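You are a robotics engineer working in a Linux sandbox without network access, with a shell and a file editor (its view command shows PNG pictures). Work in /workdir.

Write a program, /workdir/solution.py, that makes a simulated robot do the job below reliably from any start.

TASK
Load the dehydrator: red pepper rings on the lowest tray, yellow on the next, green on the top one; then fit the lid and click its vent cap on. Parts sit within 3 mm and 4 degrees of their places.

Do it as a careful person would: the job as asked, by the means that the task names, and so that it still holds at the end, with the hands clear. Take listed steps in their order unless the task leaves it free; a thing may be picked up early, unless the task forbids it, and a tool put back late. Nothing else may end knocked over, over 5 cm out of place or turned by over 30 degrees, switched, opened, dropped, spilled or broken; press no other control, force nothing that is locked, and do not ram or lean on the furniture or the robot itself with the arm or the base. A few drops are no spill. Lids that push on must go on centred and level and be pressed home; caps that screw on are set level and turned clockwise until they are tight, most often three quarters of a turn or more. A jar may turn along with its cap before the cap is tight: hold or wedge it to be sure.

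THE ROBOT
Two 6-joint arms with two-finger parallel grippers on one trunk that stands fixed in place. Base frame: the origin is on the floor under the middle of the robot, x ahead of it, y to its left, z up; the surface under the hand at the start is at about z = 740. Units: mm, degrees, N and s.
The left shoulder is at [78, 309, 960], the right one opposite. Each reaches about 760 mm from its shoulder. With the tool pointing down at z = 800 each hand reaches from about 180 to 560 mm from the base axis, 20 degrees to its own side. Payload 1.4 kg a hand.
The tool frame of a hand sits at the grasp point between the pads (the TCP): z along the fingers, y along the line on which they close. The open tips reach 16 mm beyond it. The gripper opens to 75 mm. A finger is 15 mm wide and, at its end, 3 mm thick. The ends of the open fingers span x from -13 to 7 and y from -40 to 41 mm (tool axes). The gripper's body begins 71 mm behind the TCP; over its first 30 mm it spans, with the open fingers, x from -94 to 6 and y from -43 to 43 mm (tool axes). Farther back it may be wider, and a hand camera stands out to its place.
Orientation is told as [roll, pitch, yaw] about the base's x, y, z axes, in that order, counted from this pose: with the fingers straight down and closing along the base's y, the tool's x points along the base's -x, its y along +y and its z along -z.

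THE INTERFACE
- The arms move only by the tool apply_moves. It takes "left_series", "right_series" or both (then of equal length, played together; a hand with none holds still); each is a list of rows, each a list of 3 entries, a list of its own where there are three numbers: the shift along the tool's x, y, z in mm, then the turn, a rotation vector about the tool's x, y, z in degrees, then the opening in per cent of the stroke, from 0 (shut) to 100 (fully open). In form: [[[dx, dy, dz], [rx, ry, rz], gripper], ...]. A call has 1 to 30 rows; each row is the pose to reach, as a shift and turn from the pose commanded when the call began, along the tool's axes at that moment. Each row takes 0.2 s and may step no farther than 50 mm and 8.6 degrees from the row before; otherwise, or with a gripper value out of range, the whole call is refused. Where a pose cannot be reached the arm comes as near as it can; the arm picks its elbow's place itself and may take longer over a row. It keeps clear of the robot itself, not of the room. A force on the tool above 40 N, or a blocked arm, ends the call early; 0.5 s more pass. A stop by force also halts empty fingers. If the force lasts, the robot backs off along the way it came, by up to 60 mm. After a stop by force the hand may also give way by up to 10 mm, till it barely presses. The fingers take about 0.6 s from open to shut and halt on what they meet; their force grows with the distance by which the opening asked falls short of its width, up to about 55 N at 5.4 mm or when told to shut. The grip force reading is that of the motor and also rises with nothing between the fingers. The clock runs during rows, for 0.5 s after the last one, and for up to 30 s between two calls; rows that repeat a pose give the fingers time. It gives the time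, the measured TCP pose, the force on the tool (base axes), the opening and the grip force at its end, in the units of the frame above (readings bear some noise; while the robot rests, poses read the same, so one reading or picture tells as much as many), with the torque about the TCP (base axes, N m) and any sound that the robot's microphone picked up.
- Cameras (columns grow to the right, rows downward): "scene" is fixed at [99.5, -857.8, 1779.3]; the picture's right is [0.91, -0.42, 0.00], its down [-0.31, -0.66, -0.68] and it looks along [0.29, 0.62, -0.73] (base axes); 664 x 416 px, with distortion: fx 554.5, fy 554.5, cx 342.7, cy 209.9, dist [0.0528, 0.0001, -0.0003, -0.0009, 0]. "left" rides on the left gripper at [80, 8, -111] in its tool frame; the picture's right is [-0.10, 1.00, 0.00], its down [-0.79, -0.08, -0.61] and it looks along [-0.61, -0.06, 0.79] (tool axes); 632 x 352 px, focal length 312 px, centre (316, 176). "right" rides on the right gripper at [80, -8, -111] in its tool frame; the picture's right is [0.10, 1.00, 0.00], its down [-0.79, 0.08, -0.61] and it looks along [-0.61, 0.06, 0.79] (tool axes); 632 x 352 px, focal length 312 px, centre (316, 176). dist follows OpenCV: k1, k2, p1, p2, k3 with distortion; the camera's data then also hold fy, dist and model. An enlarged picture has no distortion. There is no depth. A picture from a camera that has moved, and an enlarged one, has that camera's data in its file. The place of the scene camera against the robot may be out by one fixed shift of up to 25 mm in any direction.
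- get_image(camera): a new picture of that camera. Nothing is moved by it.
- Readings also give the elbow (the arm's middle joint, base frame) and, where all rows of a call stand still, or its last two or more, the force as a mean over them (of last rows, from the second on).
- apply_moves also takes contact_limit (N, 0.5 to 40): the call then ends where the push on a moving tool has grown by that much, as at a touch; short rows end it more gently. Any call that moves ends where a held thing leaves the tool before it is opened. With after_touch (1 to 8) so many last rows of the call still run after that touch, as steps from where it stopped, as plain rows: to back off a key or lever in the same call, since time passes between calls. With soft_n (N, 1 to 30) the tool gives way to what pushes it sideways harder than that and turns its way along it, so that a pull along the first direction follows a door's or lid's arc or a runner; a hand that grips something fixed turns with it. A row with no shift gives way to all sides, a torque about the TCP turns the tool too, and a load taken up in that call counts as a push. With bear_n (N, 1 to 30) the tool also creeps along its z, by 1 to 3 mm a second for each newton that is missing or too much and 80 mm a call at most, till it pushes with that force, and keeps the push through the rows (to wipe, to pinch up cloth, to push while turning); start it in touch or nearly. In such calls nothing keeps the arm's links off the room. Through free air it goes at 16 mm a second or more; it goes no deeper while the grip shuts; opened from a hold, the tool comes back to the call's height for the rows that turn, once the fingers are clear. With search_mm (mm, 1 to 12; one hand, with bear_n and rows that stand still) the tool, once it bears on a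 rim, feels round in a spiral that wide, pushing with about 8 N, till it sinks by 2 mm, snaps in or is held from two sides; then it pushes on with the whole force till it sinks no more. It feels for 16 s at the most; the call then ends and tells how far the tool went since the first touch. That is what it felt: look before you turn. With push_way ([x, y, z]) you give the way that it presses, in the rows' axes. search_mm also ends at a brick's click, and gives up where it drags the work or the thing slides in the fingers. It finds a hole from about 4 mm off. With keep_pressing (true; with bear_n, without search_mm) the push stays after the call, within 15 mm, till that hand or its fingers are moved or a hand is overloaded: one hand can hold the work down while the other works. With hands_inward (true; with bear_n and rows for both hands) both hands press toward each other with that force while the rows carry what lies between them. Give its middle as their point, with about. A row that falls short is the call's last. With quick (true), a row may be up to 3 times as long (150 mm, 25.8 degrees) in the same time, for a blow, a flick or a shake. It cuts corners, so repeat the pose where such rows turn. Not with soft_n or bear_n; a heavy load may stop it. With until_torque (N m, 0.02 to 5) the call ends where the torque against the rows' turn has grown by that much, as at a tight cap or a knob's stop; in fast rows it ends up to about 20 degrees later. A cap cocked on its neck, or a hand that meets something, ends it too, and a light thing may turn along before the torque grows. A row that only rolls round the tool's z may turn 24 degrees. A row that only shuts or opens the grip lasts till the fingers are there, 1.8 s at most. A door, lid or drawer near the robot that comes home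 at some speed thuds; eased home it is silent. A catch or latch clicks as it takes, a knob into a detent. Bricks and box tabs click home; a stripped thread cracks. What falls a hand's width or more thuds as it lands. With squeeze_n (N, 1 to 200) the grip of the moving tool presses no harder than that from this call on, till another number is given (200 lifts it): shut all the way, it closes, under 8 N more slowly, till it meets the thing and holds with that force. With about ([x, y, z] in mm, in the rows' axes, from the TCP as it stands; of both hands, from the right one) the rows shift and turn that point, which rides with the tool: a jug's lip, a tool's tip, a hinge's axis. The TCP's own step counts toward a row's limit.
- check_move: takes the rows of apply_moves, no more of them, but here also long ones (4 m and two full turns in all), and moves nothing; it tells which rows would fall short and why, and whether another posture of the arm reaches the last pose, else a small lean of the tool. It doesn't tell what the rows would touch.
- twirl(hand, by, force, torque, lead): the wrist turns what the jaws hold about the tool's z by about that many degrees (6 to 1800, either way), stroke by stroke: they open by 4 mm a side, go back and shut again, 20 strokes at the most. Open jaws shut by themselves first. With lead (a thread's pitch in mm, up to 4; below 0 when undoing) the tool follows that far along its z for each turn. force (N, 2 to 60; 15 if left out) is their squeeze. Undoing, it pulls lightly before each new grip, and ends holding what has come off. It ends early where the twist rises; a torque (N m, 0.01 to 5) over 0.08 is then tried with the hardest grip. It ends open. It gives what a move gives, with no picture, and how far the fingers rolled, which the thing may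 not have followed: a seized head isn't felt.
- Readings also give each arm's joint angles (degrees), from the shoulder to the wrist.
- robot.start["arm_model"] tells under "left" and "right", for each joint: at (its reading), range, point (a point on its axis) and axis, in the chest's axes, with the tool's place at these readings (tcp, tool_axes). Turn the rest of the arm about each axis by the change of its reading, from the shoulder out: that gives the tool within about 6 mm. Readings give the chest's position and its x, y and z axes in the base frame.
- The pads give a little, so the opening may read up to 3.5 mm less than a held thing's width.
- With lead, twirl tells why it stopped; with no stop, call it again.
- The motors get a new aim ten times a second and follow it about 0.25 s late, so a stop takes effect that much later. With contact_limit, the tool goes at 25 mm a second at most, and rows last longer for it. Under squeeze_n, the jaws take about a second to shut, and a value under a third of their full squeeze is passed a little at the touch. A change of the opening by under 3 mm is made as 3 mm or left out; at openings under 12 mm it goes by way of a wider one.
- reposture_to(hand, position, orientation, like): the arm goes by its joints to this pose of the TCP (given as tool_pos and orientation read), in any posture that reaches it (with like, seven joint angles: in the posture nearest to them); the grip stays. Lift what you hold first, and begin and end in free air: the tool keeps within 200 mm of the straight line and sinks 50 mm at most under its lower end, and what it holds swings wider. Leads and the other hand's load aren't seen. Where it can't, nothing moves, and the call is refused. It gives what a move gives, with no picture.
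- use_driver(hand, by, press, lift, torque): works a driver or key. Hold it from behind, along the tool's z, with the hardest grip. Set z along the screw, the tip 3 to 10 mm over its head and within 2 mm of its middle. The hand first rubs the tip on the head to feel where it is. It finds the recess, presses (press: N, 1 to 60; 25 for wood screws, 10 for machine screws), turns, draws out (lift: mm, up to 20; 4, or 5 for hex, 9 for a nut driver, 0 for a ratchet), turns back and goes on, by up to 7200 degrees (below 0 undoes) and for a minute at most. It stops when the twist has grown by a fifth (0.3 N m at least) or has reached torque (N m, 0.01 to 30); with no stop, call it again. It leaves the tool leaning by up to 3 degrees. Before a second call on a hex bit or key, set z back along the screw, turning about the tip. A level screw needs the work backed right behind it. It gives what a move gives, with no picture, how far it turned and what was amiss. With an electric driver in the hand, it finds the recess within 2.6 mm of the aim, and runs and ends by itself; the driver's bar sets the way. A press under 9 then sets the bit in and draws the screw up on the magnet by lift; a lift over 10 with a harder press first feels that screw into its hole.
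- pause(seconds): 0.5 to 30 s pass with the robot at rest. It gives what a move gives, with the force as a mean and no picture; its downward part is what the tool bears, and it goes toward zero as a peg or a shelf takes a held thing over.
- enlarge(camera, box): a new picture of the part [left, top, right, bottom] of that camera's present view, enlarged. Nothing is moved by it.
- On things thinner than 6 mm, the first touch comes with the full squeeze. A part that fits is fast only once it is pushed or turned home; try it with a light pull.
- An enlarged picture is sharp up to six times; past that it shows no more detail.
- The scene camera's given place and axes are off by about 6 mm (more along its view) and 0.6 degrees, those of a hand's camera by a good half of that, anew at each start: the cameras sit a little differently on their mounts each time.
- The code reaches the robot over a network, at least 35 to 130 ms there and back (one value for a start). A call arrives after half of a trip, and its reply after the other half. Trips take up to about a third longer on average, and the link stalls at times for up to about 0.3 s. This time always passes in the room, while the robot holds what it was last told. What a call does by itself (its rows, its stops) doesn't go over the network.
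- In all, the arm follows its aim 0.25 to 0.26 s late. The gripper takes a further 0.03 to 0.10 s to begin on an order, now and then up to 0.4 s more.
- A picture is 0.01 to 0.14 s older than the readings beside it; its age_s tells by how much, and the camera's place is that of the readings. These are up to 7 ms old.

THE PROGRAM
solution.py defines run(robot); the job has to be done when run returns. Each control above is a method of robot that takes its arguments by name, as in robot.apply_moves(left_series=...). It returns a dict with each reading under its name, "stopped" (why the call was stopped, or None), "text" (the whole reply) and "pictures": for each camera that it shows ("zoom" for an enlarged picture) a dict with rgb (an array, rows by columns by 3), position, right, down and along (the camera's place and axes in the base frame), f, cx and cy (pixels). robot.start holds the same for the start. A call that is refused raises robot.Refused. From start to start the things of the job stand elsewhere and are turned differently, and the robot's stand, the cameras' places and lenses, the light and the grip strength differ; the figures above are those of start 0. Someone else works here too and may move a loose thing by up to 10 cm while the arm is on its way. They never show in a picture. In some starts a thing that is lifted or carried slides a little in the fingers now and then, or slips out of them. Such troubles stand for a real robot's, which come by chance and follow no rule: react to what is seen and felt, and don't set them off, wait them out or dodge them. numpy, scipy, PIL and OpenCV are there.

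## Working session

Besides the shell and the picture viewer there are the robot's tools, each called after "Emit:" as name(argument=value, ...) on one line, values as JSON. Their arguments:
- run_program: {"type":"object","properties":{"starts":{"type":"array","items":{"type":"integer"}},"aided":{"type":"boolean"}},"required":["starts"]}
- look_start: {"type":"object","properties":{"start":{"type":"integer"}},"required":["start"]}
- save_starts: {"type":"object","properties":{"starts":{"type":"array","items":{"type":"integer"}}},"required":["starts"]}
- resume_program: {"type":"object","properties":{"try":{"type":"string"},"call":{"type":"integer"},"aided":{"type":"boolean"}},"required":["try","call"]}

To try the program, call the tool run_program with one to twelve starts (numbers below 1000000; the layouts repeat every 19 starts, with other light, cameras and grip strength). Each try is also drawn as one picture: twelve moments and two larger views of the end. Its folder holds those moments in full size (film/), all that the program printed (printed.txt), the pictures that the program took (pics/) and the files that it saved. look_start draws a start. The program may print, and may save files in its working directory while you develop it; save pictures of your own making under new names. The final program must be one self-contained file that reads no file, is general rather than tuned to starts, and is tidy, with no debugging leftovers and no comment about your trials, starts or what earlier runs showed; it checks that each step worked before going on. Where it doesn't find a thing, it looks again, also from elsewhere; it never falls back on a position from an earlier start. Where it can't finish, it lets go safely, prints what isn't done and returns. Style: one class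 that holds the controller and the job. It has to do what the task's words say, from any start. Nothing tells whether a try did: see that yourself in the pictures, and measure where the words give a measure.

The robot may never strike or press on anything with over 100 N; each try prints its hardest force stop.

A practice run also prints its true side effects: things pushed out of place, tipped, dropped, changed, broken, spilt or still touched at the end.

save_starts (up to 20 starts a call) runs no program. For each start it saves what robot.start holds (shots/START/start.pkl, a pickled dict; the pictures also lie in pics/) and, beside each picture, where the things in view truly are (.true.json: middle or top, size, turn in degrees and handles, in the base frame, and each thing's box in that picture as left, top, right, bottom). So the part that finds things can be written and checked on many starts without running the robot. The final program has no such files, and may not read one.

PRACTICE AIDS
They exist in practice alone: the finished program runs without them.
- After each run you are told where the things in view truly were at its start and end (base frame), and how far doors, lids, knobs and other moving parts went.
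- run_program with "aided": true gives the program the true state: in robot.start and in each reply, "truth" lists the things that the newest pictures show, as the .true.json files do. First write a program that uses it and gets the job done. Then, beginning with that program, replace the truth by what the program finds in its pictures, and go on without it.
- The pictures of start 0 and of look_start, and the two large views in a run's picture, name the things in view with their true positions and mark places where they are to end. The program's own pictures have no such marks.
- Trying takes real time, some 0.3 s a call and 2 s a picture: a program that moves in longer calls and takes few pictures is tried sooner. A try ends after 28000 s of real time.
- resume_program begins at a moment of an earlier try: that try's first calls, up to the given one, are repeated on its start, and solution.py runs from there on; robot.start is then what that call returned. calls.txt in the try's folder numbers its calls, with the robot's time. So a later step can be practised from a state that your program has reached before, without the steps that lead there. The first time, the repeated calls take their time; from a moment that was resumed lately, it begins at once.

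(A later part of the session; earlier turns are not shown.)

```bash
cd /workdir; cat src/c_see.py src/c_see2.py
```

```text
    # ---------------------------------------------------------------- pictures

    def look(self, arm, at=None, radius=0.0):
        """A picture of the hand's camera, enlarged about a point if one is given."""
        box = None if at is None else self.zoom_box(arm, at, radius)
        reply = self.robot.enlarge(camera=arm.name, box=box) if box else self.robot.get_image(camera=arm.name)
        self.read(reply)
        return self.view_of(arm, reply['pictures']['zoom' if box else arm.name])

    def zoom_box(self, arm, at, radius):
        view = self.place_camera(Record(arm=arm, q=arm.q, slack=arm.slack, f=arm.camera.f, centre=arm.camera.centre))
        height, width = arm.camera.shape
        around = np.linspace(0, 2 * np.pi, 16)
        pixels = self.project(view, at + radius * np.c_[np.cos(around), np.sin(around), 0 * around])
        size = np.array([width, height]) * max(1 / 6, (np.ptp(pixels, axis=0) / (width, height)).max())
        if size[0] > 0.85 * width:
            return None
        corner = np.clip((pixels.min(0) + pixels.max(0) - size) / 2, 0, (width, height) - size)
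        return [int(v) for v in (*corner, *(corner + size))]

    def camera_of(self, arm, picture):
        """A camera's data, with its place told in the tool's frame."""
        pos, rot = self.forward(arm, arm.q)
        left, _, right = np.linalg.svd(np.array([picture['right'], picture['down'], picture['along']]).T)
        return Record(mount=rot.T @ (picture['position'] - pos), axes=rot.T @ left @ right, **self.lens(picture))

    @staticmethod
    def lens(picture):
        return dict(f=picture['f'], centre=np.array([picture['cx'], picture['cy']]) - 0.5, shape=picture['rgb'].shape[:2])

    def view_of(self, arm, picture):
        view = Record(arm=arm, q=arm.q, slack=arm.slack, opening=arm.opening, **self.lens(picture))
        view.rgb = cv2.GaussianBlur(picture['rgb'].astype('f4'), (0, 0), 0.7) * arm.white
        view.grey = view.rgb.mean(2)
        view.tones = np.dstack([view.grey, 100 * np.log((view.rgb[..., 2] + 6) / (view.rgb[..., 0] + 6))])
        self.place_camera(view)
        rays = (np.dstack([*np.meshgrid(*map(np.arange, view.shape[::-1])), np.full(view.shape, view.f)]) - (*view.centre, 0)) @ view.rot.T
        drop = min(PLATFORM_Z - view.pos[2], 0)
        view.free = np.float32(view.pos[0] + rays[..., 0] * drop / np.minimum(rays[..., 2], -1) > PLATFORM_X)
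        for part in self.gripper_parts(view.opening, 2.0 if arm.sights else 6.0):
            cv2.fillConvexPoly(view.free, cv2.convexHull(self.project(view, view.tcp + part @ view.tool.T).astype('i4')), 0)
        return view

    def place_camera(self, view, errors=None):
        """Gives the view the true poses of its tool and camera."""
        errors = view.arm.errors if errors is None else errors
        view.tcp, view.tool = self.forward(view.arm, view.q + self.bias(errors, view.q) - BACKLASH * view.slack)
        view.pos = view.tcp + view.tool @ (view.arm.camera.mount + errors[6:9])
        view.rot = view.tool @ self.matrix(errors[9:12]) @ view.arm.camera.axes
        return view

    @staticmethod
    def gripper_parts(opening, margin):
        """Corner points, in the tool's frame, of convex pieces that cover the gripper."""
        half = opening / 2
        parts = [[(x, y, z) for x in (-94, 6 + margin) for y in (-half - 30, half + 30) for z in (margin - 71, -100)]]
        cuts = [(16 + margin, -6, 3), (-10, -22, 6), (-35, -48, 17), (-68, -94, 35)]
        for side, upper in itertools.product((-1, 1), range(3)):
            parts.append([(x, side * y, z) for z, back, thick in cuts[upper:upper + 2]
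                          for x in (back - margin, 6 + margin) for y in (half - margin, half + thick + margin)])
        return [np.array(part, float) for part in parts]

    @staticmethod
    def project(view, points):
        local = (points - view.pos) @ view.rot
        return local[..., :2] / np.maximum(local[..., 2:], 5) * view.f + view.centre

    @staticmethod
    def sample(image, pixels):
        shape = pixels.shape[:-1] + image.shape[2:]
        if not pixels.size:
            return np.zeros(shape, 'f4')
        grid = np.clip(pixels, -99, 9999).reshape(-1, pixels.shape[-2], 2).astype('f4')
        return cv2.remap(image, grid, None, cv2.INTER_LINEAR).reshape(shape)

    def plan_view(self, view, image, centre, half, step):
        """The picture as seen from above at the height of centre, and which of its cells are in sight."""
        line = np.arange(-half, half + step / 2, step)
        cells = centre + np.stack([*np.meshgrid(line, line), np.zeros((len(line),) * 2)], -1)
        pixels = self.project(view, cells)
        return self.sample(image, pixels), self.sample(view.free, pixels) > 0.99, cells

    # ---------------------------------------------------------------- fitting outlines to pictures

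    def outline(self, kind):
        """Edge points of a thing as rows of position, outward normal, brighter side and bluer side."""
        rows = []
        if kind in COLOURS:
            angle = np.arange(2.5, 360, 5) * DEG
            for notch, bulge, z in RING_EDGES:
                radius, rise = notch + bulge * abs(np.sin(2 * angle)), 2 * bulge * np.cos(2 * angle) * np.sign(np.sin(2 * angle))
                facing = angle - np.arctan2(rise, radius)
                rows.append(np.c_[radius * np.cos(angle), radius * np.sin(angle), z + 0 * angle,
                                  np.cos(facing), np.sin(facing), np.zeros((len(angle), 3))])
        for radius, z, *sides in CIRCLES.get(kind, ()):
            angle = np.linspace(0, 2 * np.pi, int(np.clip(1.5 * radius, 40, 120)), endpoint=False)
            normal = np.c_[np.cos(angle), np.sin(angle), 0 * angle]
            rows.append(np.c_[radius * normal + z * UP, normal, np.tile(sides, (len(angle), 1))])
        if kind == 'cap':
            slot = np.array([(x, y, 0, *normal, 0, 1, 0) for x, y, *normal in SLOT], float)
            rows += [np.c_[slot[:, :3] @ rot, slot[:, 3:6] @ rot, slot[:, 6:]] for rot in self.turn(2, np.arange(8) * 45 * DEG)]
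        return np.vstack(rows)

    def in_sight(self, view, thing, points):
        """Those edge points that are not behind the thing's own wall or hub."""
        def passes(z):
            return np.hypot(*(points[:, :2] + (z - depth) / (eye[2] - depth) * (eye[:2] - points[:, :2])).T)

        eye, depth = (view.pos - thing.pos) @ thing.rot, points[:, 2:3]
        facing = ((eye - points[:, :3]) * points[:, 3:6]).sum(1)
        if thing.kind in COLOURS:
            seen = np.where(np.hypot(*points[:, :2].T) > 22.7, facing > 0.2 * eye[2], passes(0) < 18)
        elif thing.kind in ('lid', 'cap'):
            seen = (points[:, 2] > -9) | ((facing > 8) != (points[:, 2] == -PLATE_DEPTH))
        else:
            seen = passes(0) < 95
        if thing.kind == 'tray':
            seen &= (np.min([passes(z) for z in (-8, -16, -24)], 0) > 19) | (points[:, 2] > -9)
        return points[seen | (points[:, 2] > -1)]

    def slope(self, view, pixels, across, sides):
        """How strongly the picture changes across an edge, in the sense that the edge should have."""
        signed, slope = sides.any(-1), 0
        if signed.any():
            slope = ((self.sample(view.tones, pixels + 0.6 * across) - self.sample(view.tones, pixels - 0.6 * across)) * sides).sum(-1)
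        if signed.all():
            return slope
        ahead, behind = self.sample(view.rgb, pixels + 0.6 * across), self.sample(view.rgb, pixels - 0.6 * across)
        change = ahead - behind
        either = 180 * np.linalg.norm(change - 0.65 * change.mean(-1, keepdims=True), axis=-1) / ((ahead + behind).mean(-1) + 50)
        return np.where(signed, slope, either)

    def edge_frame(self, view, pos, rot, points):
        """Pixels of edge points, unit vectors across the edges, and pixels per mm along these."""
        place = pos[..., None, :] + points[:, :3] @ np.swapaxes(rot, -1, -2)
        normal = points[:, 3:6] @ np.swapaxes(rot, -1, -2)
        pixels = self.project(view, place)
        across = (self.project(view, place + np.cross(normal, rot[..., None, :, 2])) - pixels)[..., ::-1] * (1, -1)
        across /= np.linalg.norm(across, axis=-1, keepdims=True) + 1e-9
        scale = ((self.project(view, place + normal) - pixels) * across).sum(-1)
        return pixels, across * np.sign(scale)[..., None], abs(scale)

    def find_edges(self, view, thing, points, reach):
        """The best edge within reach (mm) of each point; tells which were in view and which were found."""
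        pixels, across, scale = self.edge_frame(view, thing.pos, thing.rot, points)
        window = np.maximum(reach * scale, 1.5)[:, None]
        steps = np.linspace(-1, 1, 2 * int(np.clip(2 * window.max(), 4, 30)) + 1) * (window + 0.5)
        line = pixels[:, None] + steps[..., None] * across[:, None]
        slope = self.slope(view, line, across[:, None], points[:, None, 6:])
        seen = self.sample(view.free, line).min(1) > 0.99
        best = np.clip((slope * np.exp(-0.5 * (steps / window) ** 2)).argmax(1), 1, steps.shape[1] - 2)
        row = np.arange(len(points))
        before, peak, after = (slope[row, best + k] for k in (-1, 0, 1))
        curve = np.minimum(before - 2 * peak + after, -1e-6)
        shift = steps[row, best] + np.clip(0.5 * (before - after) / curve, -1, 1) * (steps[:, 1] - steps[:, 0])
        return pixels + shift[:, None] * across, across, seen, seen & (peak > 1.5) & (curve < -1e-5)

    def best_pose(self, view, thing, shifts, turns, within=np.inf):
        """The thing moved by that shift and turn (of two equally long lists) which meets the most edges."""
        points = self.in_sight(view, thing, self.outlines[thing.kind])
        points = points[np.hypot(points[:, 0], points[:, 1]) < within]
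        points = points[::1 + len(points) // 250]
        pos, rot = thing.pos + shifts, self.matrix(turns) @ thing.rot
        pixels, across, _ = self.edge_frame(view, pos, rot, points)
        best = (np.tanh(self.slope(view, pixels, across, points[:, 6:]) / 20) * self.sample(view.free, pixels)).sum(1).argmax()
        return Record(kind=thing.kind, pos=pos[best], rot=rot[best])

    def fit(self, view, start, reaches, prior=None, spread=(30, 10 * DEG)):
        """Fits a thing's outline to the picture, keeping its height and lean near the prior's by spread.

        The result tells the share of the edge points in view that fit, and the share in view."""
        prior = prior or start
        thing = Record(kind=start.kind, pos=start.pos, rot=start.rot, match=0.0, shown=0.0)
        stiffness = np.diag(1 / np.array([50, 50, spread[0], spread[1], spread[1], 1 if start.kind in COLOURS + ('cap',) else 1e-3]) ** 2)
        for reach in reaches:
            points = self.in_sight(view, thing, self.outlines[thing.kind])
            found, across, seen, good = self.find_edges(view, thing, points, reach)
            if good.sum() < 15:
                thing.match = 0.0
                return thing
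            found, across, local = found[good], across[good], points[good, :3]
            pixel = max(1.0, view.f / view.arm.camera.f) ** 0.5
            for _ in range(4):
                lever = local @ thing.rot.T
                pixels = self.project(view, thing.pos + lever)
                miss = ((pixels - found) * across).sum(1)
                moves = np.stack([((self.project(view, thing.pos + lever + 0.1 * axis) - pixels) * across).sum(1) * 10
                                  for axis in np.eye(3)], 1)
                moves = np.c_[moves, np.cross(lever, moves)]
                noise = max(1.5 * np.median(abs(miss)), 0.3 * pixel)
                weight = min(1.0, 30 / len(miss)) / (noise ** 2 + miss ** 2)
                offset = np.r_[thing.pos - prior.pos, self.vector(thing.rot @ prior.rot.T)]
                step = -np.linalg.solve(moves.T @ (moves * weight[:, None]) + stiffness,
                                        moves.T @ (weight * miss) + stiffness @ offset)
                thing.pos, thing.rot = thing.pos + step[:3], self.matrix(step[3:]) @ thing.rot
            thing.match, thing.shown = (abs(miss) < 0.7 * pixel).sum() / seen.sum(), seen.mean()
        return thing

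    @staticmethod
    def peaks(score, count, apart):
        score = score.copy()
        for _ in range(count):
            row, column = np.unravel_index(score.argmax(), score.shape)
            yield row, column, score[row, column]
            cv2.circle(score, (int(column), int(row)), int(apart), -1e9, -1)

    def round_centres(self, view, centre, half, inner, outer, count):
        """Places about which the edges between two radii run in circles."""
        step = 1.0 if outer < 30 else 1.5
        plan, seen, cells = self.plan_view(view, view.grey, centre, half + outer, step)
        plan = np.log(cv2.GaussianBlur(plan, (0, 0), 0.7) + 25)
        edge = cv2.Sobel(plan, -1, 1, 0) + 1j * cv2.Sobel(plan, -1, 0, 1)
        edge = edge ** 2 / (abs(edge) ** 2 + 0.04) * cv2.erode(seen.astype('u1'), np.ones((5, 5)))
        line = np.arange(-int(outer / step), int(outer / step) + 1) * step
        ray = line[None] + 1j * line[:, None]
        kernel = ray ** 2 / (abs(ray) + 0.1) ** 3 * (abs(ray) >= inner) * (abs(ray) <= outer)
        score = cv2.filter2D(edge.real, -1, kernel.real) + cv2.filter2D(edge.imag, -1, kernel.imag)
        score[self.gap(cells, centre) > half] = -1e9
        return [cells[row, column] for row, column, _ in self.peaks(score, count, 2 * outer / 3 / step)]

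    def follow_circles(self, view, middle):
        """Refines the middle and lean of the base's deck so that the edges on it run in circles."""
        rows, columns = np.nonzero(cv2.erode(view.free, np.ones((5, 5))))
        slope = np.stack([cv2.Scharr(view.grey, -1, *order)[rows, columns] for order in ((1, 0), (0, 1))], 1)
        pixels, strength = np.c_[columns, rows] - view.centre, np.linalg.norm(slope, axis=1) + 1e-6
        rays = np.c_[pixels, np.full(len(rows), view.f)] @ view.rot.T
        planes = np.c_[slope, -(slope * pixels).sum(1) / view.f] @ view.rot.T

        def spokes(x, chosen):
            centre, normal = middle + (x[0], x[1], 0), self.matrix([x[2], x[3], 0])[:, 2]
            depth = (centre - view.pos) @ normal / np.minimum(rays[chosen] @ normal, -1e-3)
            return view.pos + rays[chosen] * depth[:, None] - centre, np.cross(planes[chosen], normal)

        def misses(x, chosen):
            spoke, tangent = spokes(x, chosen)
            return (spoke * tangent).sum(1) / np.linalg.norm(spoke, axis=1) / np.linalg.norm(tangent, axis=1)

        x, strong = np.zeros(4), np.flatnonzero(strength > 100)
        for tolerance in (0.3, 0.1, 0.04):
            near = strong[abs(np.linalg.norm(spokes(x, strong)[0], axis=1) - 48) < 36]
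            if len(near) < 200:
                break
            near = near[strength[near] > np.median(strength[near])]
            x = least_squares(misses, x, args=(near[::1 + len(near) // 800],), loss='cauchy', f_scale=tolerance,
                              bounds=([-60, -60, -0.25, -0.25], [60, 60, 0.25, 0.25]), x_scale=[1, 1, 0.01, 0.01], max_nfev=15).x
        return middle + (x[0], x[1], 0), self.matrix([x[2], x[3], 0])

    def find_base(self, view, centre, half):
        """The base by the rings on its deck; works with a camera that is not yet calibrated."""
        for middle in self.round_centres(view, centre - 8.8 * UP, half, 24, 84, 3):
            middle, rot = self.follow_circles(view, middle)
            shifts = (middle - view.pos) * np.linspace(-0.2, 0.2, 61)[:, None]
            guess = self.best_pose(view, Record(kind='base', pos=middle + 8.8 * rot[:, 2], rot=rot), shifts, 0 * shifts)
            base = self.fit(view, guess, (3, 3, 2, 1.5))
            if base.match > 0.75 and base.shown > 0.4:
                return base
        return None


    # ---------------------------------------------------------------- finding things

    def locate(self, view, thing, reach, spread=(30, 10 * DEG), turns=(0.0,)):
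        """Fits the thing within reach (mm) of where it is thought to be, trying the given turns about its axis."""
        step = max(1.0, 0.9 * np.linalg.norm(thing.pos - view.pos) / view.arm.camera.f)
        line = np.arange(-(reach // step), reach // step + 1) * step
        grid = np.array([cell for cell in itertools.product(line, line, turns) if np.hypot(*cell[:2]) <= reach + step / 2])
        guess = self.best_pose(view, thing, grid * (1, 1, 0), np.outer(grid[:, 2], thing.rot[:, 2]))
        return self.fit(view, guess, (2.5, 1.5, 1.2, 1), thing, spread)

    def spots(self, view, image, centre, half, inside, outside, least):
        """Places where the image is higher between the radii inside than in nearly all parts of the band outside."""
        step = inside[1] / 12
        plan, seen, cells = self.plan_view(view, image, centre, half + outside[1], step)
        line = np.arange(-int(outside[1] / step), int(outside[1] / step) + 1) * step
        ray = line[None] + 1j * line[:, None]

        def means(band):
            for sector in range(6):
                kernel = (abs(ray) >= band[0]) & (abs(ray) <= band[1]) & (np.angle(ray) // (60 * DEG) % 6 == sector)
                total, share = (cv2.filter2D(part.astype('f4'), -1, kernel / kernel.sum()) for part in (plan * seen, seen))
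                yield np.where(share > 0.3, total / np.maximum(share, 0.3), np.nan)

        within, around = np.sort(list(means(inside)), axis=0), -np.sort(-np.array(list(means(outside))), axis=0)
        score = np.nan_to_num(within[:5].mean(0) - around[1:5].mean(0)) * (self.gap(cells, centre) < half)
        return [cells[row, column] for row, column, value in self.peaks(score, 14, 1.5 * inside[1] / step) if value > least]

    def circle_votes(self, view, kind, centre, half, least):
        """Places at the height of centre where the picture has the edges of this kind of thing."""
        step, outline = 1.5, self.outlines[kind][self.outlines[kind][:, 6:].any(1)]
        levels, score = np.unique(outline[:, 2]), 0
        for z in levels:
            points = outline[outline[:, 2] == z]
            image = np.log(view.grey + 15) if points[:, 6].any() else view.tones[..., 1] / 100
            plan, seen, cells = self.plan_view(view, image, centre + z * UP, half + 100, step)
            edge = np.array([cv2.Sobel(plan, -1, *order) for order in ((1, 0), (0, 1))]) * cv2.erode(seen.astype('u1'), np.ones((3, 3)))
            edge /= np.hypot(*edge) + 0.5
            for axis in (0, 1):
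                kernel = np.zeros((141, 141), 'f4')
                np.add.at(kernel, tuple(70 + np.round(points[:, 1::-1] / step).astype(int).T), points[:, 3 + axis] * points[:, 6:].sum(1))
                score += cv2.filter2D(edge[axis], -1, kernel / len(points) / len(levels), borderType=cv2.BORDER_CONSTANT)
        score *= self.gap(cells, centre) < half
        return [np.r_[cells[row, column, :2], centre[2]] for row, column, value in self.peaks(score, 4, 100 / step) if value > least]

    @staticmethod
    def tints(rgb):
        """How much colours look like a pepper, like something grey and like the cutting board (0 to 1)."""
        red, green, blue = np.moveaxis(np.log(rgb + 6), -1, 0)
        pepper = np.max([(red - green - 0.55) / 0.4, (green - blue - 0.65) / 0.5, (green - np.maximum(red, blue)) / 0.12], 0)
        grey = np.exp(-(np.maximum(red - blue, 0) / 0.3) ** 2)
        return Record(pepper=np.clip(pepper, 0, 1), grey=grey, board=np.clip((2 * green - red - blue) / 0.12, 0, 1))

    def ring_colour(self, view, ring):
        """The colour of a fitted ring, by its top or its wall; None if too little of it fits and looks like pepper."""
        top, foot = self.outlines[ring.kind].reshape(2, 144, -1)
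        best, share = None, 1 - ring.match
        for points in ((top[:72, :3] + top[72:, :3]) / 2, self.in_sight(view, ring, foot)[:, :3] + 7 * UP):
            pixels = self.project(view, ring.pos + points @ ring.rot.T)
            colours = self.sample(view.rgb, pixels)[self.sample(view.free, pixels) > 0.99]
            pepper = self.tints(colours).pepper > 0.4
            if len(colours) >= 15 and pepper.mean() > share:
                best, share = np.maximum(colours + 1 - colours[:, 2:] / 2, 1)[pepper], pepper.mean()
        return None if best is None else COLOURS[np.searchsorted((0.45, 1.0), np.median(best[:, 1] / best[:, 0]))]

    def find_ring(self, view, middle):
        """The ring whose wall is seen about that point; it may lie higher or lower than thought, or lean on something."""
        found, turns, ray = [], np.arange(-45, 45, 10) * DEG, (view.pos - middle) / (view.pos - middle)[2]
        spread = (8, 8 * DEG) if np.linalg.norm(middle - view.pos) < 300 else (2, 2 * DEG)
        guesses = [(np.eye(3), reach, higher) for reach, higher in ((7, 0), (18, 0), (12, 7), (12, 14), (12, -8))]
        guesses += [(rot, 8, 3) for rot in self.matrix(self.turn(2, np.arange(6) * 60 * DEG)[:, 0] * 17 * DEG)]
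        for rot, reach, higher in guesses:
            found.append(self.locate(view, Record(kind='red', pos=middle + higher * ray + 8 * rot[:, 2], rot=rot), reach, spread, turns))
            if found[-1].match > 0.75:
                break
        return max(found, key=lambda ring: ring.match - 0.2 * self.lean(ring.rot))

    def is_print(self, view, middle):
        """Whether the line of sight to a point meets the card, which has drawings of the parts."""
        return self.card_distance(np.linspace(view.pos, middle, 20)).min() < 8

    def turn_to_spokes(self, view, tray):
        """Gives a tray the turn of its 36 spokes."""
        angle = np.arange(360) * DEG
        points = np.vstack([np.c_[radius * np.cos(angle), radius * np.sin(angle), np.full(360, -GRID_DEPTH), angle] for radius in (53, 64, 74)])
        points = self.in_sight(view, tray, points)
        pixels = self.project(view, tray.pos + points[:, :3] @ tray.rot.T)
        seen = self.sample(view.free, pixels) > 0.99
        if seen.sum() > 60:
            light = np.log(self.sample(view.grey, pixels)[seen] + 10)
            tray.rot = tray.rot @ self.turn(2, np.angle((light - light.mean()) @ np.exp(36j * points[seen, 3])) / 36)

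    def front_of_base(self, views):
        """The heading of the dark label on the base's wall."""
        angle, total, count = np.arange(720) * DEG / 2, 0, 1e-6
        ring = RADIUS['base'] * np.c_[np.cos(angle), np.sin(angle), 0 * angle]
        for view, middle in views:
            label, wall = (self.project(view, middle + ring + np.array(depths)[:, None, None] * UP) for depths in LABEL_DEPTHS)
            eye = view.pos - middle - ring
            facing = np.maximum((eye * ring).sum(1) / np.linalg.norm(eye, axis=1) / RADIUS['base'] - 0.25, 0)
            weight = facing * (self.sample(view.free, np.vstack([label, wall])).min(0) > 0.99)
            dark = 1 - self.sample(view.grey, label).mean(0) / (self.sample(view.grey, wall).mean(0) + 1)
            total, count = total + weight * (np.clip(dark / 0.4, 0, 1) - 0.5), count + weight
        box = abs(self.wrap(angle[:, None] - angle)) < LABEL_HALF_ANGLE
        return angle[(box @ (total / (count + 0.02))).argmax()]

    def on_floor(self, view, point, height):
        """The point moved along the line of sight to that height over the table or board, unless it is on the stack."""
        if point[2] - height > BOARD_Z + 20:
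            return point
        return point + (point - view.pos) * (self.floor(point) + height - point[2]) / (point[2] - view.pos[2])

    def discover(self, view, centre, half, kinds):
        """All things of these kinds that the picture shows within half of centre, a point of the floor."""
        found, tints = [], self.tints(view.rgb)
        if set(kinds) & set(COLOURS):
            for middle in self.spots(view, tints.pepper, centre + 9 * UP, half, (18, 28), (37, 44), 0.2):
                if not self.is_print(view, middle):
                    ring = self.find_ring(view, self.on_floor(view, middle, 8))
                    ring.kind = self.ring_colour(view, ring)
                    found.append(ring)
        if 'cap' in kinds:
            for middle in self.spots(view, tints.grey, centre + 12 * UP, half, (0, 18), (32, 40), 0.3):
                cap = Record(kind='cap', pos=self.on_floor(view, middle, 13) + 5 * UP, rot=np.eye(3))
                found.append(self.locate(view, cap, 8, (3, 2 * DEG), np.arange(0, 45, 5) * DEG))
        for kind in {'tray', 'lid'} & set(kinds):
            for top in self.circle_votes(view, kind, centre + HEIGHT[kind] * UP, half, LEAST_VOTES[kind]):
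                part = self.locate(view, Record(kind=kind, pos=self.on_floor(view, top, HEIGHT[kind]), rot=np.eye(3)), 12, (8, 3 * DEG))
                tray = part if kind == 'tray' else self.locate(view, Record(kind='tray', pos=part.pos + HUB_DEPTH * UP, rot=np.eye(3)), 5, (8, 3 * DEG))
                found.append(tray if tray.match > 0.5 else part)
        return [thing for thing in found if thing.kind in kinds and thing.match > LEAST_MATCH[thing.kind] and thing.shown > 0.5
                and not self.is_print(view, thing.pos)]
```

```bash
cd /workdir; cat src/d_move.py src/e_0plan.py src/e_cal.py src/e_cal2.py
```

```text
    # ---------------------------------------------------------------- moving the soft arms

    def read(self, reply):
        for arm in self.arms:
            if arm.name + '_tool_pos' in reply:
                rot = Rotation.from_euler('xyz', reply[arm.name + '_orientation'], degrees=True).as_matrix() @ DOWN
                arm.q = self.inverse(arm, reply[arm.name + '_tool_pos'] + arm.shift, rot)
                arm.opening = reply[arm.name + '_opening']
        self.snapped |= 'heard: snap' in reply.get('text', '')

    @staticmethod
    def stretch(q):
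        """How far the arm reaches out, as a share of its usual reach."""
        return (SHOULDER_OUT + UPPER_ARM * np.sin(q[1]) + FOREARM * np.sin(q[1] + q[2])) / 400

    def bias(self, errors, q):
        """By how much the joints truly stand off their readings."""
        return errors[:6] + (0, errors[12] * (self.stretch(q) - 1), 0, errors[13] * np.sin(q[1:4].sum()), errors[14] * np.sin(q[4]), 0)

    def angles(self, arm):
        return arm.q + self.bias(arm.errors, arm.q) - BACKLASH * arm.slack

    def pose(self, arm):
        return self.forward(arm, self.angles(arm))

    @staticmethod
    def reachable(arm, q):
        """Whether true joint angles leave the commands room to lead them."""
        reading, room = q - arm.errors[:6], np.array([2, 3, 7, 3, 2, 3]) * DEG
        return ((reading > JOINT_LOW + room) & (reading < JOINT_HIGH - room)).all(-1)

    def relax(self, arm):
        """Makes the present place the commanded one, which is unknown after a call that ended early."""
        pos, rot = self.forward(arm, arm.q)
        arm.command = arm.q
        orientation = Rotation.from_matrix(rot @ DOWN).as_euler('xyz', degrees=True)
        self.read(self.robot.reposture_to(hand=arm.name, position=(pos - arm.shift).tolist(), orientation=orientation.tolist()))

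    def send(self, arm, commands, **options):
        """Plays commanded joint angles as rows; tells whether all of them ran."""
        commands = np.clip(commands, JOINT_LOW, JOINT_HIGH)
        while len(commands):
            (pos, rot), (to_pos, to_rot) = self.forward(arm, arm.command), self.forward(arm, commands[:30])
            turns = self.vector(rot.T @ to_rot) / DEG
            count = np.cumprod(np.linalg.norm(turns, axis=1) < 90).sum()
            rows = [[shift.tolist(), turn.tolist(), 100 * arm.grip / STROKE]
                    for shift, turn in zip((to_pos - pos) @ rot, turns[:count])]
            reply = self.robot.apply_moves(**{arm.name + '_series': rows}, **options)
            self.read(reply)
            arm.command, commands = commands[count - 1], commands[count:]
            if reply['stopped'] or 'as far as the arm can' in reply['text']:
                self.relax(arm)
                return False
        return True

    def rows_between(self, arm, start, end, pace=1.0):
        """Steps that are short enough for rows, and for the shoulder, which lets the hand dip if it has to lift fast."""
        start, end = np.clip([start, end], JOINT_LOW, JOINT_HIGH)
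        pos, rot = self.forward(arm, np.linspace(start, end, 9))
        longest = np.linalg.norm(np.diff(pos, axis=0), axis=1).max()
        widest = np.linalg.norm(self.vector(np.swapaxes(rot[:-1], 1, 2) @ rot[1:]), axis=1).max()
        count = int(np.ceil(max(8 * longest / 45, 8 * widest / (7 * DEG), (start - end)[1] / (3 * DEG), 1e-3) / pace))
        return list(np.linspace(start, end, count + 1)[1:])

    def load(self, q):
        """Factors on the friction bands: the shoulder's grows as the arm reaches out."""
        return np.array([1, self.stretch(q), 1, 1, 1, 1])

    def follow(self, arm, path, pace=1.0, learning=0.4):
        """Moves through true joint angles and tells whether the arm got through.

        Each command leads its joint by what friction holds it back. The last bit is crept, so that the
        joints' play ends on a known side, and then the commands return to the middle of the friction band."""
        reading, command, slack, commands = arm.q, arm.command, arm.slack, []
        for goal in path:
            goal = goal - self.bias(arm.errors, goal - arm.errors[:6])
            change = goal - (reading - BACKLASH * slack)
            way = np.sign(change) * (abs(change) > 0.04 * DEG)
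            trail = np.select([way > 0, way < 0], arm.band, arm.band.mean(0))
            start, start_slack, slack = reading, slack, np.where(way != 0, way, slack)
            reading = np.where(way != 0, goal + BACKLASH * way, reading)
            taut, end = start - 0.8 * trail * self.load(start), reading - trail * self.load(reading)
            short = end - np.clip(end - taut, -CREEP, CREEP)
            commands += self.rows_between(arm, command, taut) + self.rows_between(arm, taut, short, pace)
            command = short
        parked = reading - arm.band.mean(0) * self.load(reading)
        done = self.send(arm, commands + [*np.linspace(short, end, 4), end, end] + self.rows_between(arm, end, parked))
        arm.slack = np.clip(start_slack + (arm.q - start) / BACKLASH, -1, 1)
        if done and reading[2] > 22 * DEG:
            change = learning * np.clip(arm.q - reading, -0.7 * DEG, 0.7 * DEG) / self.load(reading) * [way > 0, way < 0]
            arm.band = np.clip(arm.band + change, FRICTION_BAND - 0.8 * DEG, FRICTION_BAND + 0.8 * DEG)
        return done

    def settle(self, arm, pos, rot, weights, about=0 * UP, tries=5):
        """Corrects the tool's pose, by those joints that promise most, till its miss is under 1.

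        The miss is the shift of the tool's point `about` and the turn, times the six weights.
        Returns the number of moves that this took."""
        for moves_made in range(tries):
            q = self.angles(arm)
            at, axes = self.forward(arm, q + np.vstack([np.zeros(6), 1e-4 * np.eye(6)]))
            misses = np.c_[pos - at + (rot - axes) @ about, self.vector(rot @ np.swapaxes(axes, 1, 2))] * weights
            miss, moves = misses[0], (misses[0] - misses[1:]).T / 1e-4
            least, best = miss @ miss, None
            if least < 1:
                return moves_made
            for chosen in itertools.product((0, 1), repeat=6):
                part = moves * chosen
                step = np.linalg.solve(part.T @ part + 100 * np.eye(6), part.T @ miss)
                expected = ((miss - part @ step) ** 2).sum() + ((part * JERK) ** 2).sum()
                if expected < least and abs(step).max() > 0.04 * DEG:
                    least, best = expected, step
            if best is None or not self.follow(arm, [q + best], pace=0.3, learning=0.7):
                return moves_made
        return tries

    def reach(self, arm, pos, rot):
        """Joint angles for a tool pose; the fingers lean outward a little if the elbow or the wrist needs it."""
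        leans = np.outer(np.arange(0, 10, 0.5) * DEG, np.cross(pos - arm.axis, UP) / self.gap(pos, arm.axis))
        q = self.inverse(arm, pos, self.matrix(leans) @ rot, LEAST_BEND - DEG)
        q = q[np.argmax(np.r_[(q[:-1, 2] > LEAST_BEND - DEG / 2) & (q[:-1, 3] - arm.errors[3] < JOINT_HIGH[3] - 2 * DEG), True])]
        return np.clip(q, JOINT_LOW + arm.errors[:6], JOINT_HIGH + arm.errors[:6])

    def move_to(self, arm, pos, rot, **options):
        return self.follow(arm, [self.reach(arm, pos, rot)], pace=0.35, **options)

    def rise(self, arm, height=HOVER):
        pos, rot = self.pose(arm)
        return self.move_to(arm, pos + height * UP, rot)

    def set_grip(self, arm, opening, **options):
        arm.grip = float(np.clip(opening, 0, STROKE))
        self.send(arm, [arm.command] * 3, **options)

    # ---------------------------------------------------------------- keeping clear

    @staticmethod
    def hand_balls(arm, opening):
        """Balls (x, y, z, radius) in the tool's frame that cover the hand, with room for its errors."""
        balls = [(88, arm.axis[1] / 38, -124, 21), (60, 0, -120, 21), (30, 0, -110, 22), (-44, 0, -130, 40), (-60, 0, -175, 48), (-44, 0, -235, 45)]
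        balls += itertools.product(np.linspace(-98, 0, 6), np.linspace(-40, 40, 5), [-78], [17])
        for z in (16, 11, 5, -2, -10, -20, -32, -44, -56):
            back, thick = (np.interp(-z, (-16, 10, 35, 68), sizes) for sizes in ((-6, -22, -48, -94), (3, 6, 15, 25)))
            widths = np.outer((-1, 1), (opening / 2, opening / 2 + thick)).ravel()
            balls += itertools.product(np.linspace(back, 6, 2 + int((6 - back) / 12)), widths, [z], [(16 - z) / 14])
        return np.array(balls, float)

    @staticmethod
    def held_balls(held):
        angle = np.linspace(0, 2 * np.pi, 36, endpoint=False)
        edge = np.c_[np.cos(angle), np.sin(angle), 0 * angle] * RADIUS[held.kind] - HEIGHT[held.kind] * UP
        return np.c_[held.pos + edge @ held.rot.T, 0 * angle]

    def clearance(self, pos, rot, balls, skip=()):
        """For each tool pose, the least distance of the balls from the table, the robot's body and the things."""
        points = pos[:, None] + balls[:, :3] @ np.swapaxes(rot, 1, 2)
        least = np.minimum(points[..., 2] - TABLE_Z, np.maximum(points[..., 0] - PLATFORM_X, points[..., 2] - PLATFORM_Z) - 10)
        least = np.minimum(least, self.gap(abs(points), self.left.axis) - SHOULDER_RADIUS)
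        low, high = points.min((0, 1)) - 80, points.max((0, 1)) + 80
        for thing in self.things:
            if any(thing is other for other in skip) or self.gap(np.clip(thing.pos, low, high), thing.pos) > RADIUS[thing.kind]:
                continue
            local = (points - thing.pos) @ thing.rot
            radius = np.hypot(local[..., 0], local[..., 1])
            for inner, outer, top in SOLIDS.get(thing.kind, [(0, RADIUS[thing.kind], 0)]):
                aside, above = np.maximum(inner - radius, radius - outer), local[..., 2] - top
                least = np.minimum(least, np.where((aside > 0) & (above > 0), np.hypot(aside, above), np.maximum(aside, above)))
        if self.board is not None:
            edges = self.board - np.roll(self.board, 1, axis=0)
            outward = edges[:, ::-1] * (1, -1) / np.linalg.norm(edges, axis=1, keepdims=True)
            aside = (points[..., :2] @ outward.T - (self.board * outward).sum(1)).max(-1)
            least = np.minimum(least, np.where(balls[:, 3] > 10, np.maximum(aside, points[..., 2] - BOARD_Z), np.inf))
        if self.stack:
            least = np.minimum(least, self.card_distance(points))
        return (least - balls[:, 3]).min(1)

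    def card_distance(self, points):
        """The instruction card leans back behind the base."""
        before = 0.92 * (self.card_foot - points[..., 0]) + 0.39 * (points[..., 2] - TABLE_Z)
        return np.maximum(before, abs(points[..., 1] - self.base.pos[1]) - CARD_HALF_WIDTH)

    def hidden(self, arm, pos, rot, point):
        """For each tool pose, whether the stack stands between the hand's camera and a point beside it."""
        if not self.stack or self.gap(point, self.base.pos) < RADIUS['base']:
            return np.zeros(pos.shape[:-1], bool)
        line = np.linspace(point, pos + rot @ arm.camera.mount, 30)
        return ((self.gap(line, self.base.pos) < RADIUS['base'] + 8) & (line[..., 2] < self.stack[-1].pos[2] + 8)).any(0)

    def travel(self, arm, goal):
        """Goes to true joint angles over everything on the way, no higher than it must."""
        start, balls = self.angles(arm), self.hand_balls(arm, max(arm.grip, arm.opening))
        if arm.held:
            balls = np.vstack([balls, self.held_balls(arm.held)])
        pos, rot = self.forward(arm, np.array([start, goal]))
        first, last = np.minimum(self.clearance(pos, rot, balls) - 4, TRAVEL_ROOM)
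        wanted, least, path = np.interp(range(40), (0, 7, 32, 39), (first, TRAVEL_ROOM, TRAVEL_ROOM, last)), np.inf, []
        for height in np.arange(pos[:, 2].min(), 1060, 15):
            lifted = [q if at[2] >= height else self.reach(arm, np.r_[at[:2], height], axes) for q, at, axes in zip((start, goal), pos, rot)]
            lack = np.maximum(wanted - self.clearance(*self.forward(arm, np.linspace(*lifted, 40)), balls), 0)
            if lack.max() + lack.mean() < least - 1:
                least, path = lack.max() + lack.mean(), [q for q, end in zip(lifted, (start, goal)) if abs(q - end).max() > 0.3 * DEG]
            if least < 1:
                break
        return self.follow(arm, path + [goal], pace=0.7 if arm.held else 1.0)

    def hover(self, arm, pos, rot):
        return self.travel(arm, self.reach(arm, pos + HOVER * UP, rot))

    def viewpoint(self, arm, target, distance, turn=0, tilt=0, side=0):
        """Safe joint angles for a picture of the target, as near as may be to the view asked for (in degrees)."""
        more, farther, around = np.array(list(itertools.product(
            np.arange(-32, 52, 4), (0, -40, 40, -80, 80, 140, 200), (0, -30, 30, -60, 60, -90, 90)))).T
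        rot = self.tool_axes(self.heading(target - arm.axis) + (turn + around) * DEG, (tilt + more) * DEG) @ self.turn(0, side * DEG)
        sight = arm.camera.axes @ (0, -0.233, 0.972)
        pos = target - np.einsum('nij,nj->ni', rot, arm.camera.mount + np.outer(distance + farther, sight))
        q = self.inverse(arm, pos, rot)
        cost = abs(more) + abs(farther) / 8 + 60 * (around != 0) + abs(around) / 3 + 200 * self.hidden(arm, pos, rot, target)
        good = self.reachable(arm, q) & (pos[:, 2] > 860) & (pos[:, 0] > 185) & (self.gap(pos, arm.axis) > 150)
        if good.any():
            good[good] = self.clearance(pos[good], rot[good], self.hand_balls(arm, STROKE)) > 35
        return q[np.argmin(np.where(good, cost, np.inf))] if good.any() else None

    def park(self, arm):
        side = np.sign(arm.axis[1])
        self.travel(arm, self.inverse(arm, arm.axis + (260, 150 * side, 960), self.tool_axes(0.5 * side, 0.0)))

    def use(self, arm):
        """Gets the other arm out of the way if it isn't."""
        other = self.right if arm is self.left else self.left
        if abs(self.pose(other)[0][1]) < 400:
            self.park(other)

    def look_at(self, arm, target, distance, *angles):
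        q = self.viewpoint(arm, target, distance, *angles)
        if q is None:
            return None
        self.use(arm)
        self.travel(arm, q)
        return self.look(arm)

    # ---------------------------------------------------------------- calibration

    def find_fingertips(self, views):
        """Pixels of the open fingers' front corners, from pictures with different backgrounds."""
        view, tips = views[0], []
        brightest = np.sort([v.grey for v in views], axis=0)[-2:].mean(0)
        for side, part in zip((-1, 1), self.gripper_parts(STROKE, 0.0)[1::3]):
            tip = self.project(view, view.tcp + view.tool @ (FINGERTIP * (1, side, 1)))
            shape = np.ones((4 * 37, 4 * 41), 'f4')
            corners = self.project(view, view.tcp + part @ view.tool.T) - tip + (20.5, 12.5)
            cv2.fillConvexPoly(shape, cv2.convexHull(np.round(4 * corners - 0.5).astype('i4')), 0)
            left, top = np.round(tip - (60, 52)).astype(int)
            region = brightest[top:top + 117, left:left + 121]
            region = np.minimum(region, np.percentile(region, 3) + 60)
            score = cv2.matchTemplate(cv2.resize(region, None, fx=4, fy=4), shape, cv2.TM_CCOEFF_NORMED)
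            row, column, best = next(self.peaks(score, 1, 1))
            if best < 0.8:
                return None
            tips.append((left + 20 + column / 4, top + 12 + row / 4))
        return np.array(tips)

    def adjust(self, arm):
        """Fits the arm's errors to its sights of the base and of its fingertips; returns the worst miss.

        The right arm is also shifted so that it sees the base where the left one does."""
        def misses(errors):
            views = [self.place_camera(view, errors) for view in arm.sights]
            places = np.array([view.pos + view.rot @ view.target for view in views])
            middle = np.r_[places[:, :2].mean(0), TABLE_Z + HEIGHT['base']]
            leans = np.array([view.rot[:2] @ view.normal for view in views])
            tips = views[0].tcp + (FINGERTIP * [(1, -1, 1), (1, 1, 1)]) @ views[0].tool.T
            tips = np.zeros(4) if arm.tips is None else (self.project(views[0], tips) - arm.tips).ravel()
            shift = arm.shift + (self.base.pos - middle) * (arm is self.right)
            return np.r_[(places - middle).ravel(), leans.ravel() / (0.2 * DEG), tips / 0.4, errors / ERROR_SPREAD, shift / 5]

        result = least_squares(misses, arm.errors, x_scale=ERROR_SPREAD)
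        shift = 5 * result.fun[-3:] * (1, 1, 0)
        arm.errors, arm.axis, arm.shift = result.x, arm.axis - arm.shift + shift, shift
        for view in arm.sights:
            self.place_camera(view)
        return abs(result.fun[:3 * len(arm.sights)]).max()

    def search_base(self):
        for patch in sorted(PATCHES[:9], key=lambda patch: self.gap(patch, self.left.axis + (420, 0, 0))):
            view = self.look_at(self.left, patch + 50 * UP, 380)
            base = view and self.find_base(view, patch + 50 * UP, 220)
            if base:
                return base
        raise Trouble('the base was not found')

    def calibrate(self, arm):
        """Looks at the base from many sides to learn where the hand and its camera truly are."""
        views, target = [], self.base.pos
        for aim in CALIBRATION_VIEWS[arm.name]:
            view = self.look_at(arm, target, *aim)
            base = view and self.find_base(view, target, 150)
            if base:
                view.target, view.normal = (base.pos - view.pos) @ view.rot, base.rot[:, 2] @ view.rot
                views.append(view)
        if len(views) < 5:
            return False
        rim = self.outlines['base'][:120, :3] * 0.985
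        colour = np.vstack([self.sample(view.rgb, self.project(view, view.pos + view.rot @ view.target + rim)) for view in views])
        colour = colour[(colour.max(1) < 245) & (colour.min(1) > 60)].mean(0)
        arm.white = (arm.white * colour.mean() / colour).astype('f4')
        arm.sights, arm.tips = views, self.find_fingertips(views)
        worst = self.adjust(arm)
        if arm is self.left:
            self.base.pos, self.base.rot = np.mean([view.pos + view.rot @ view.target for view in views], 0), np.eye(3)
        return worst < 6
```

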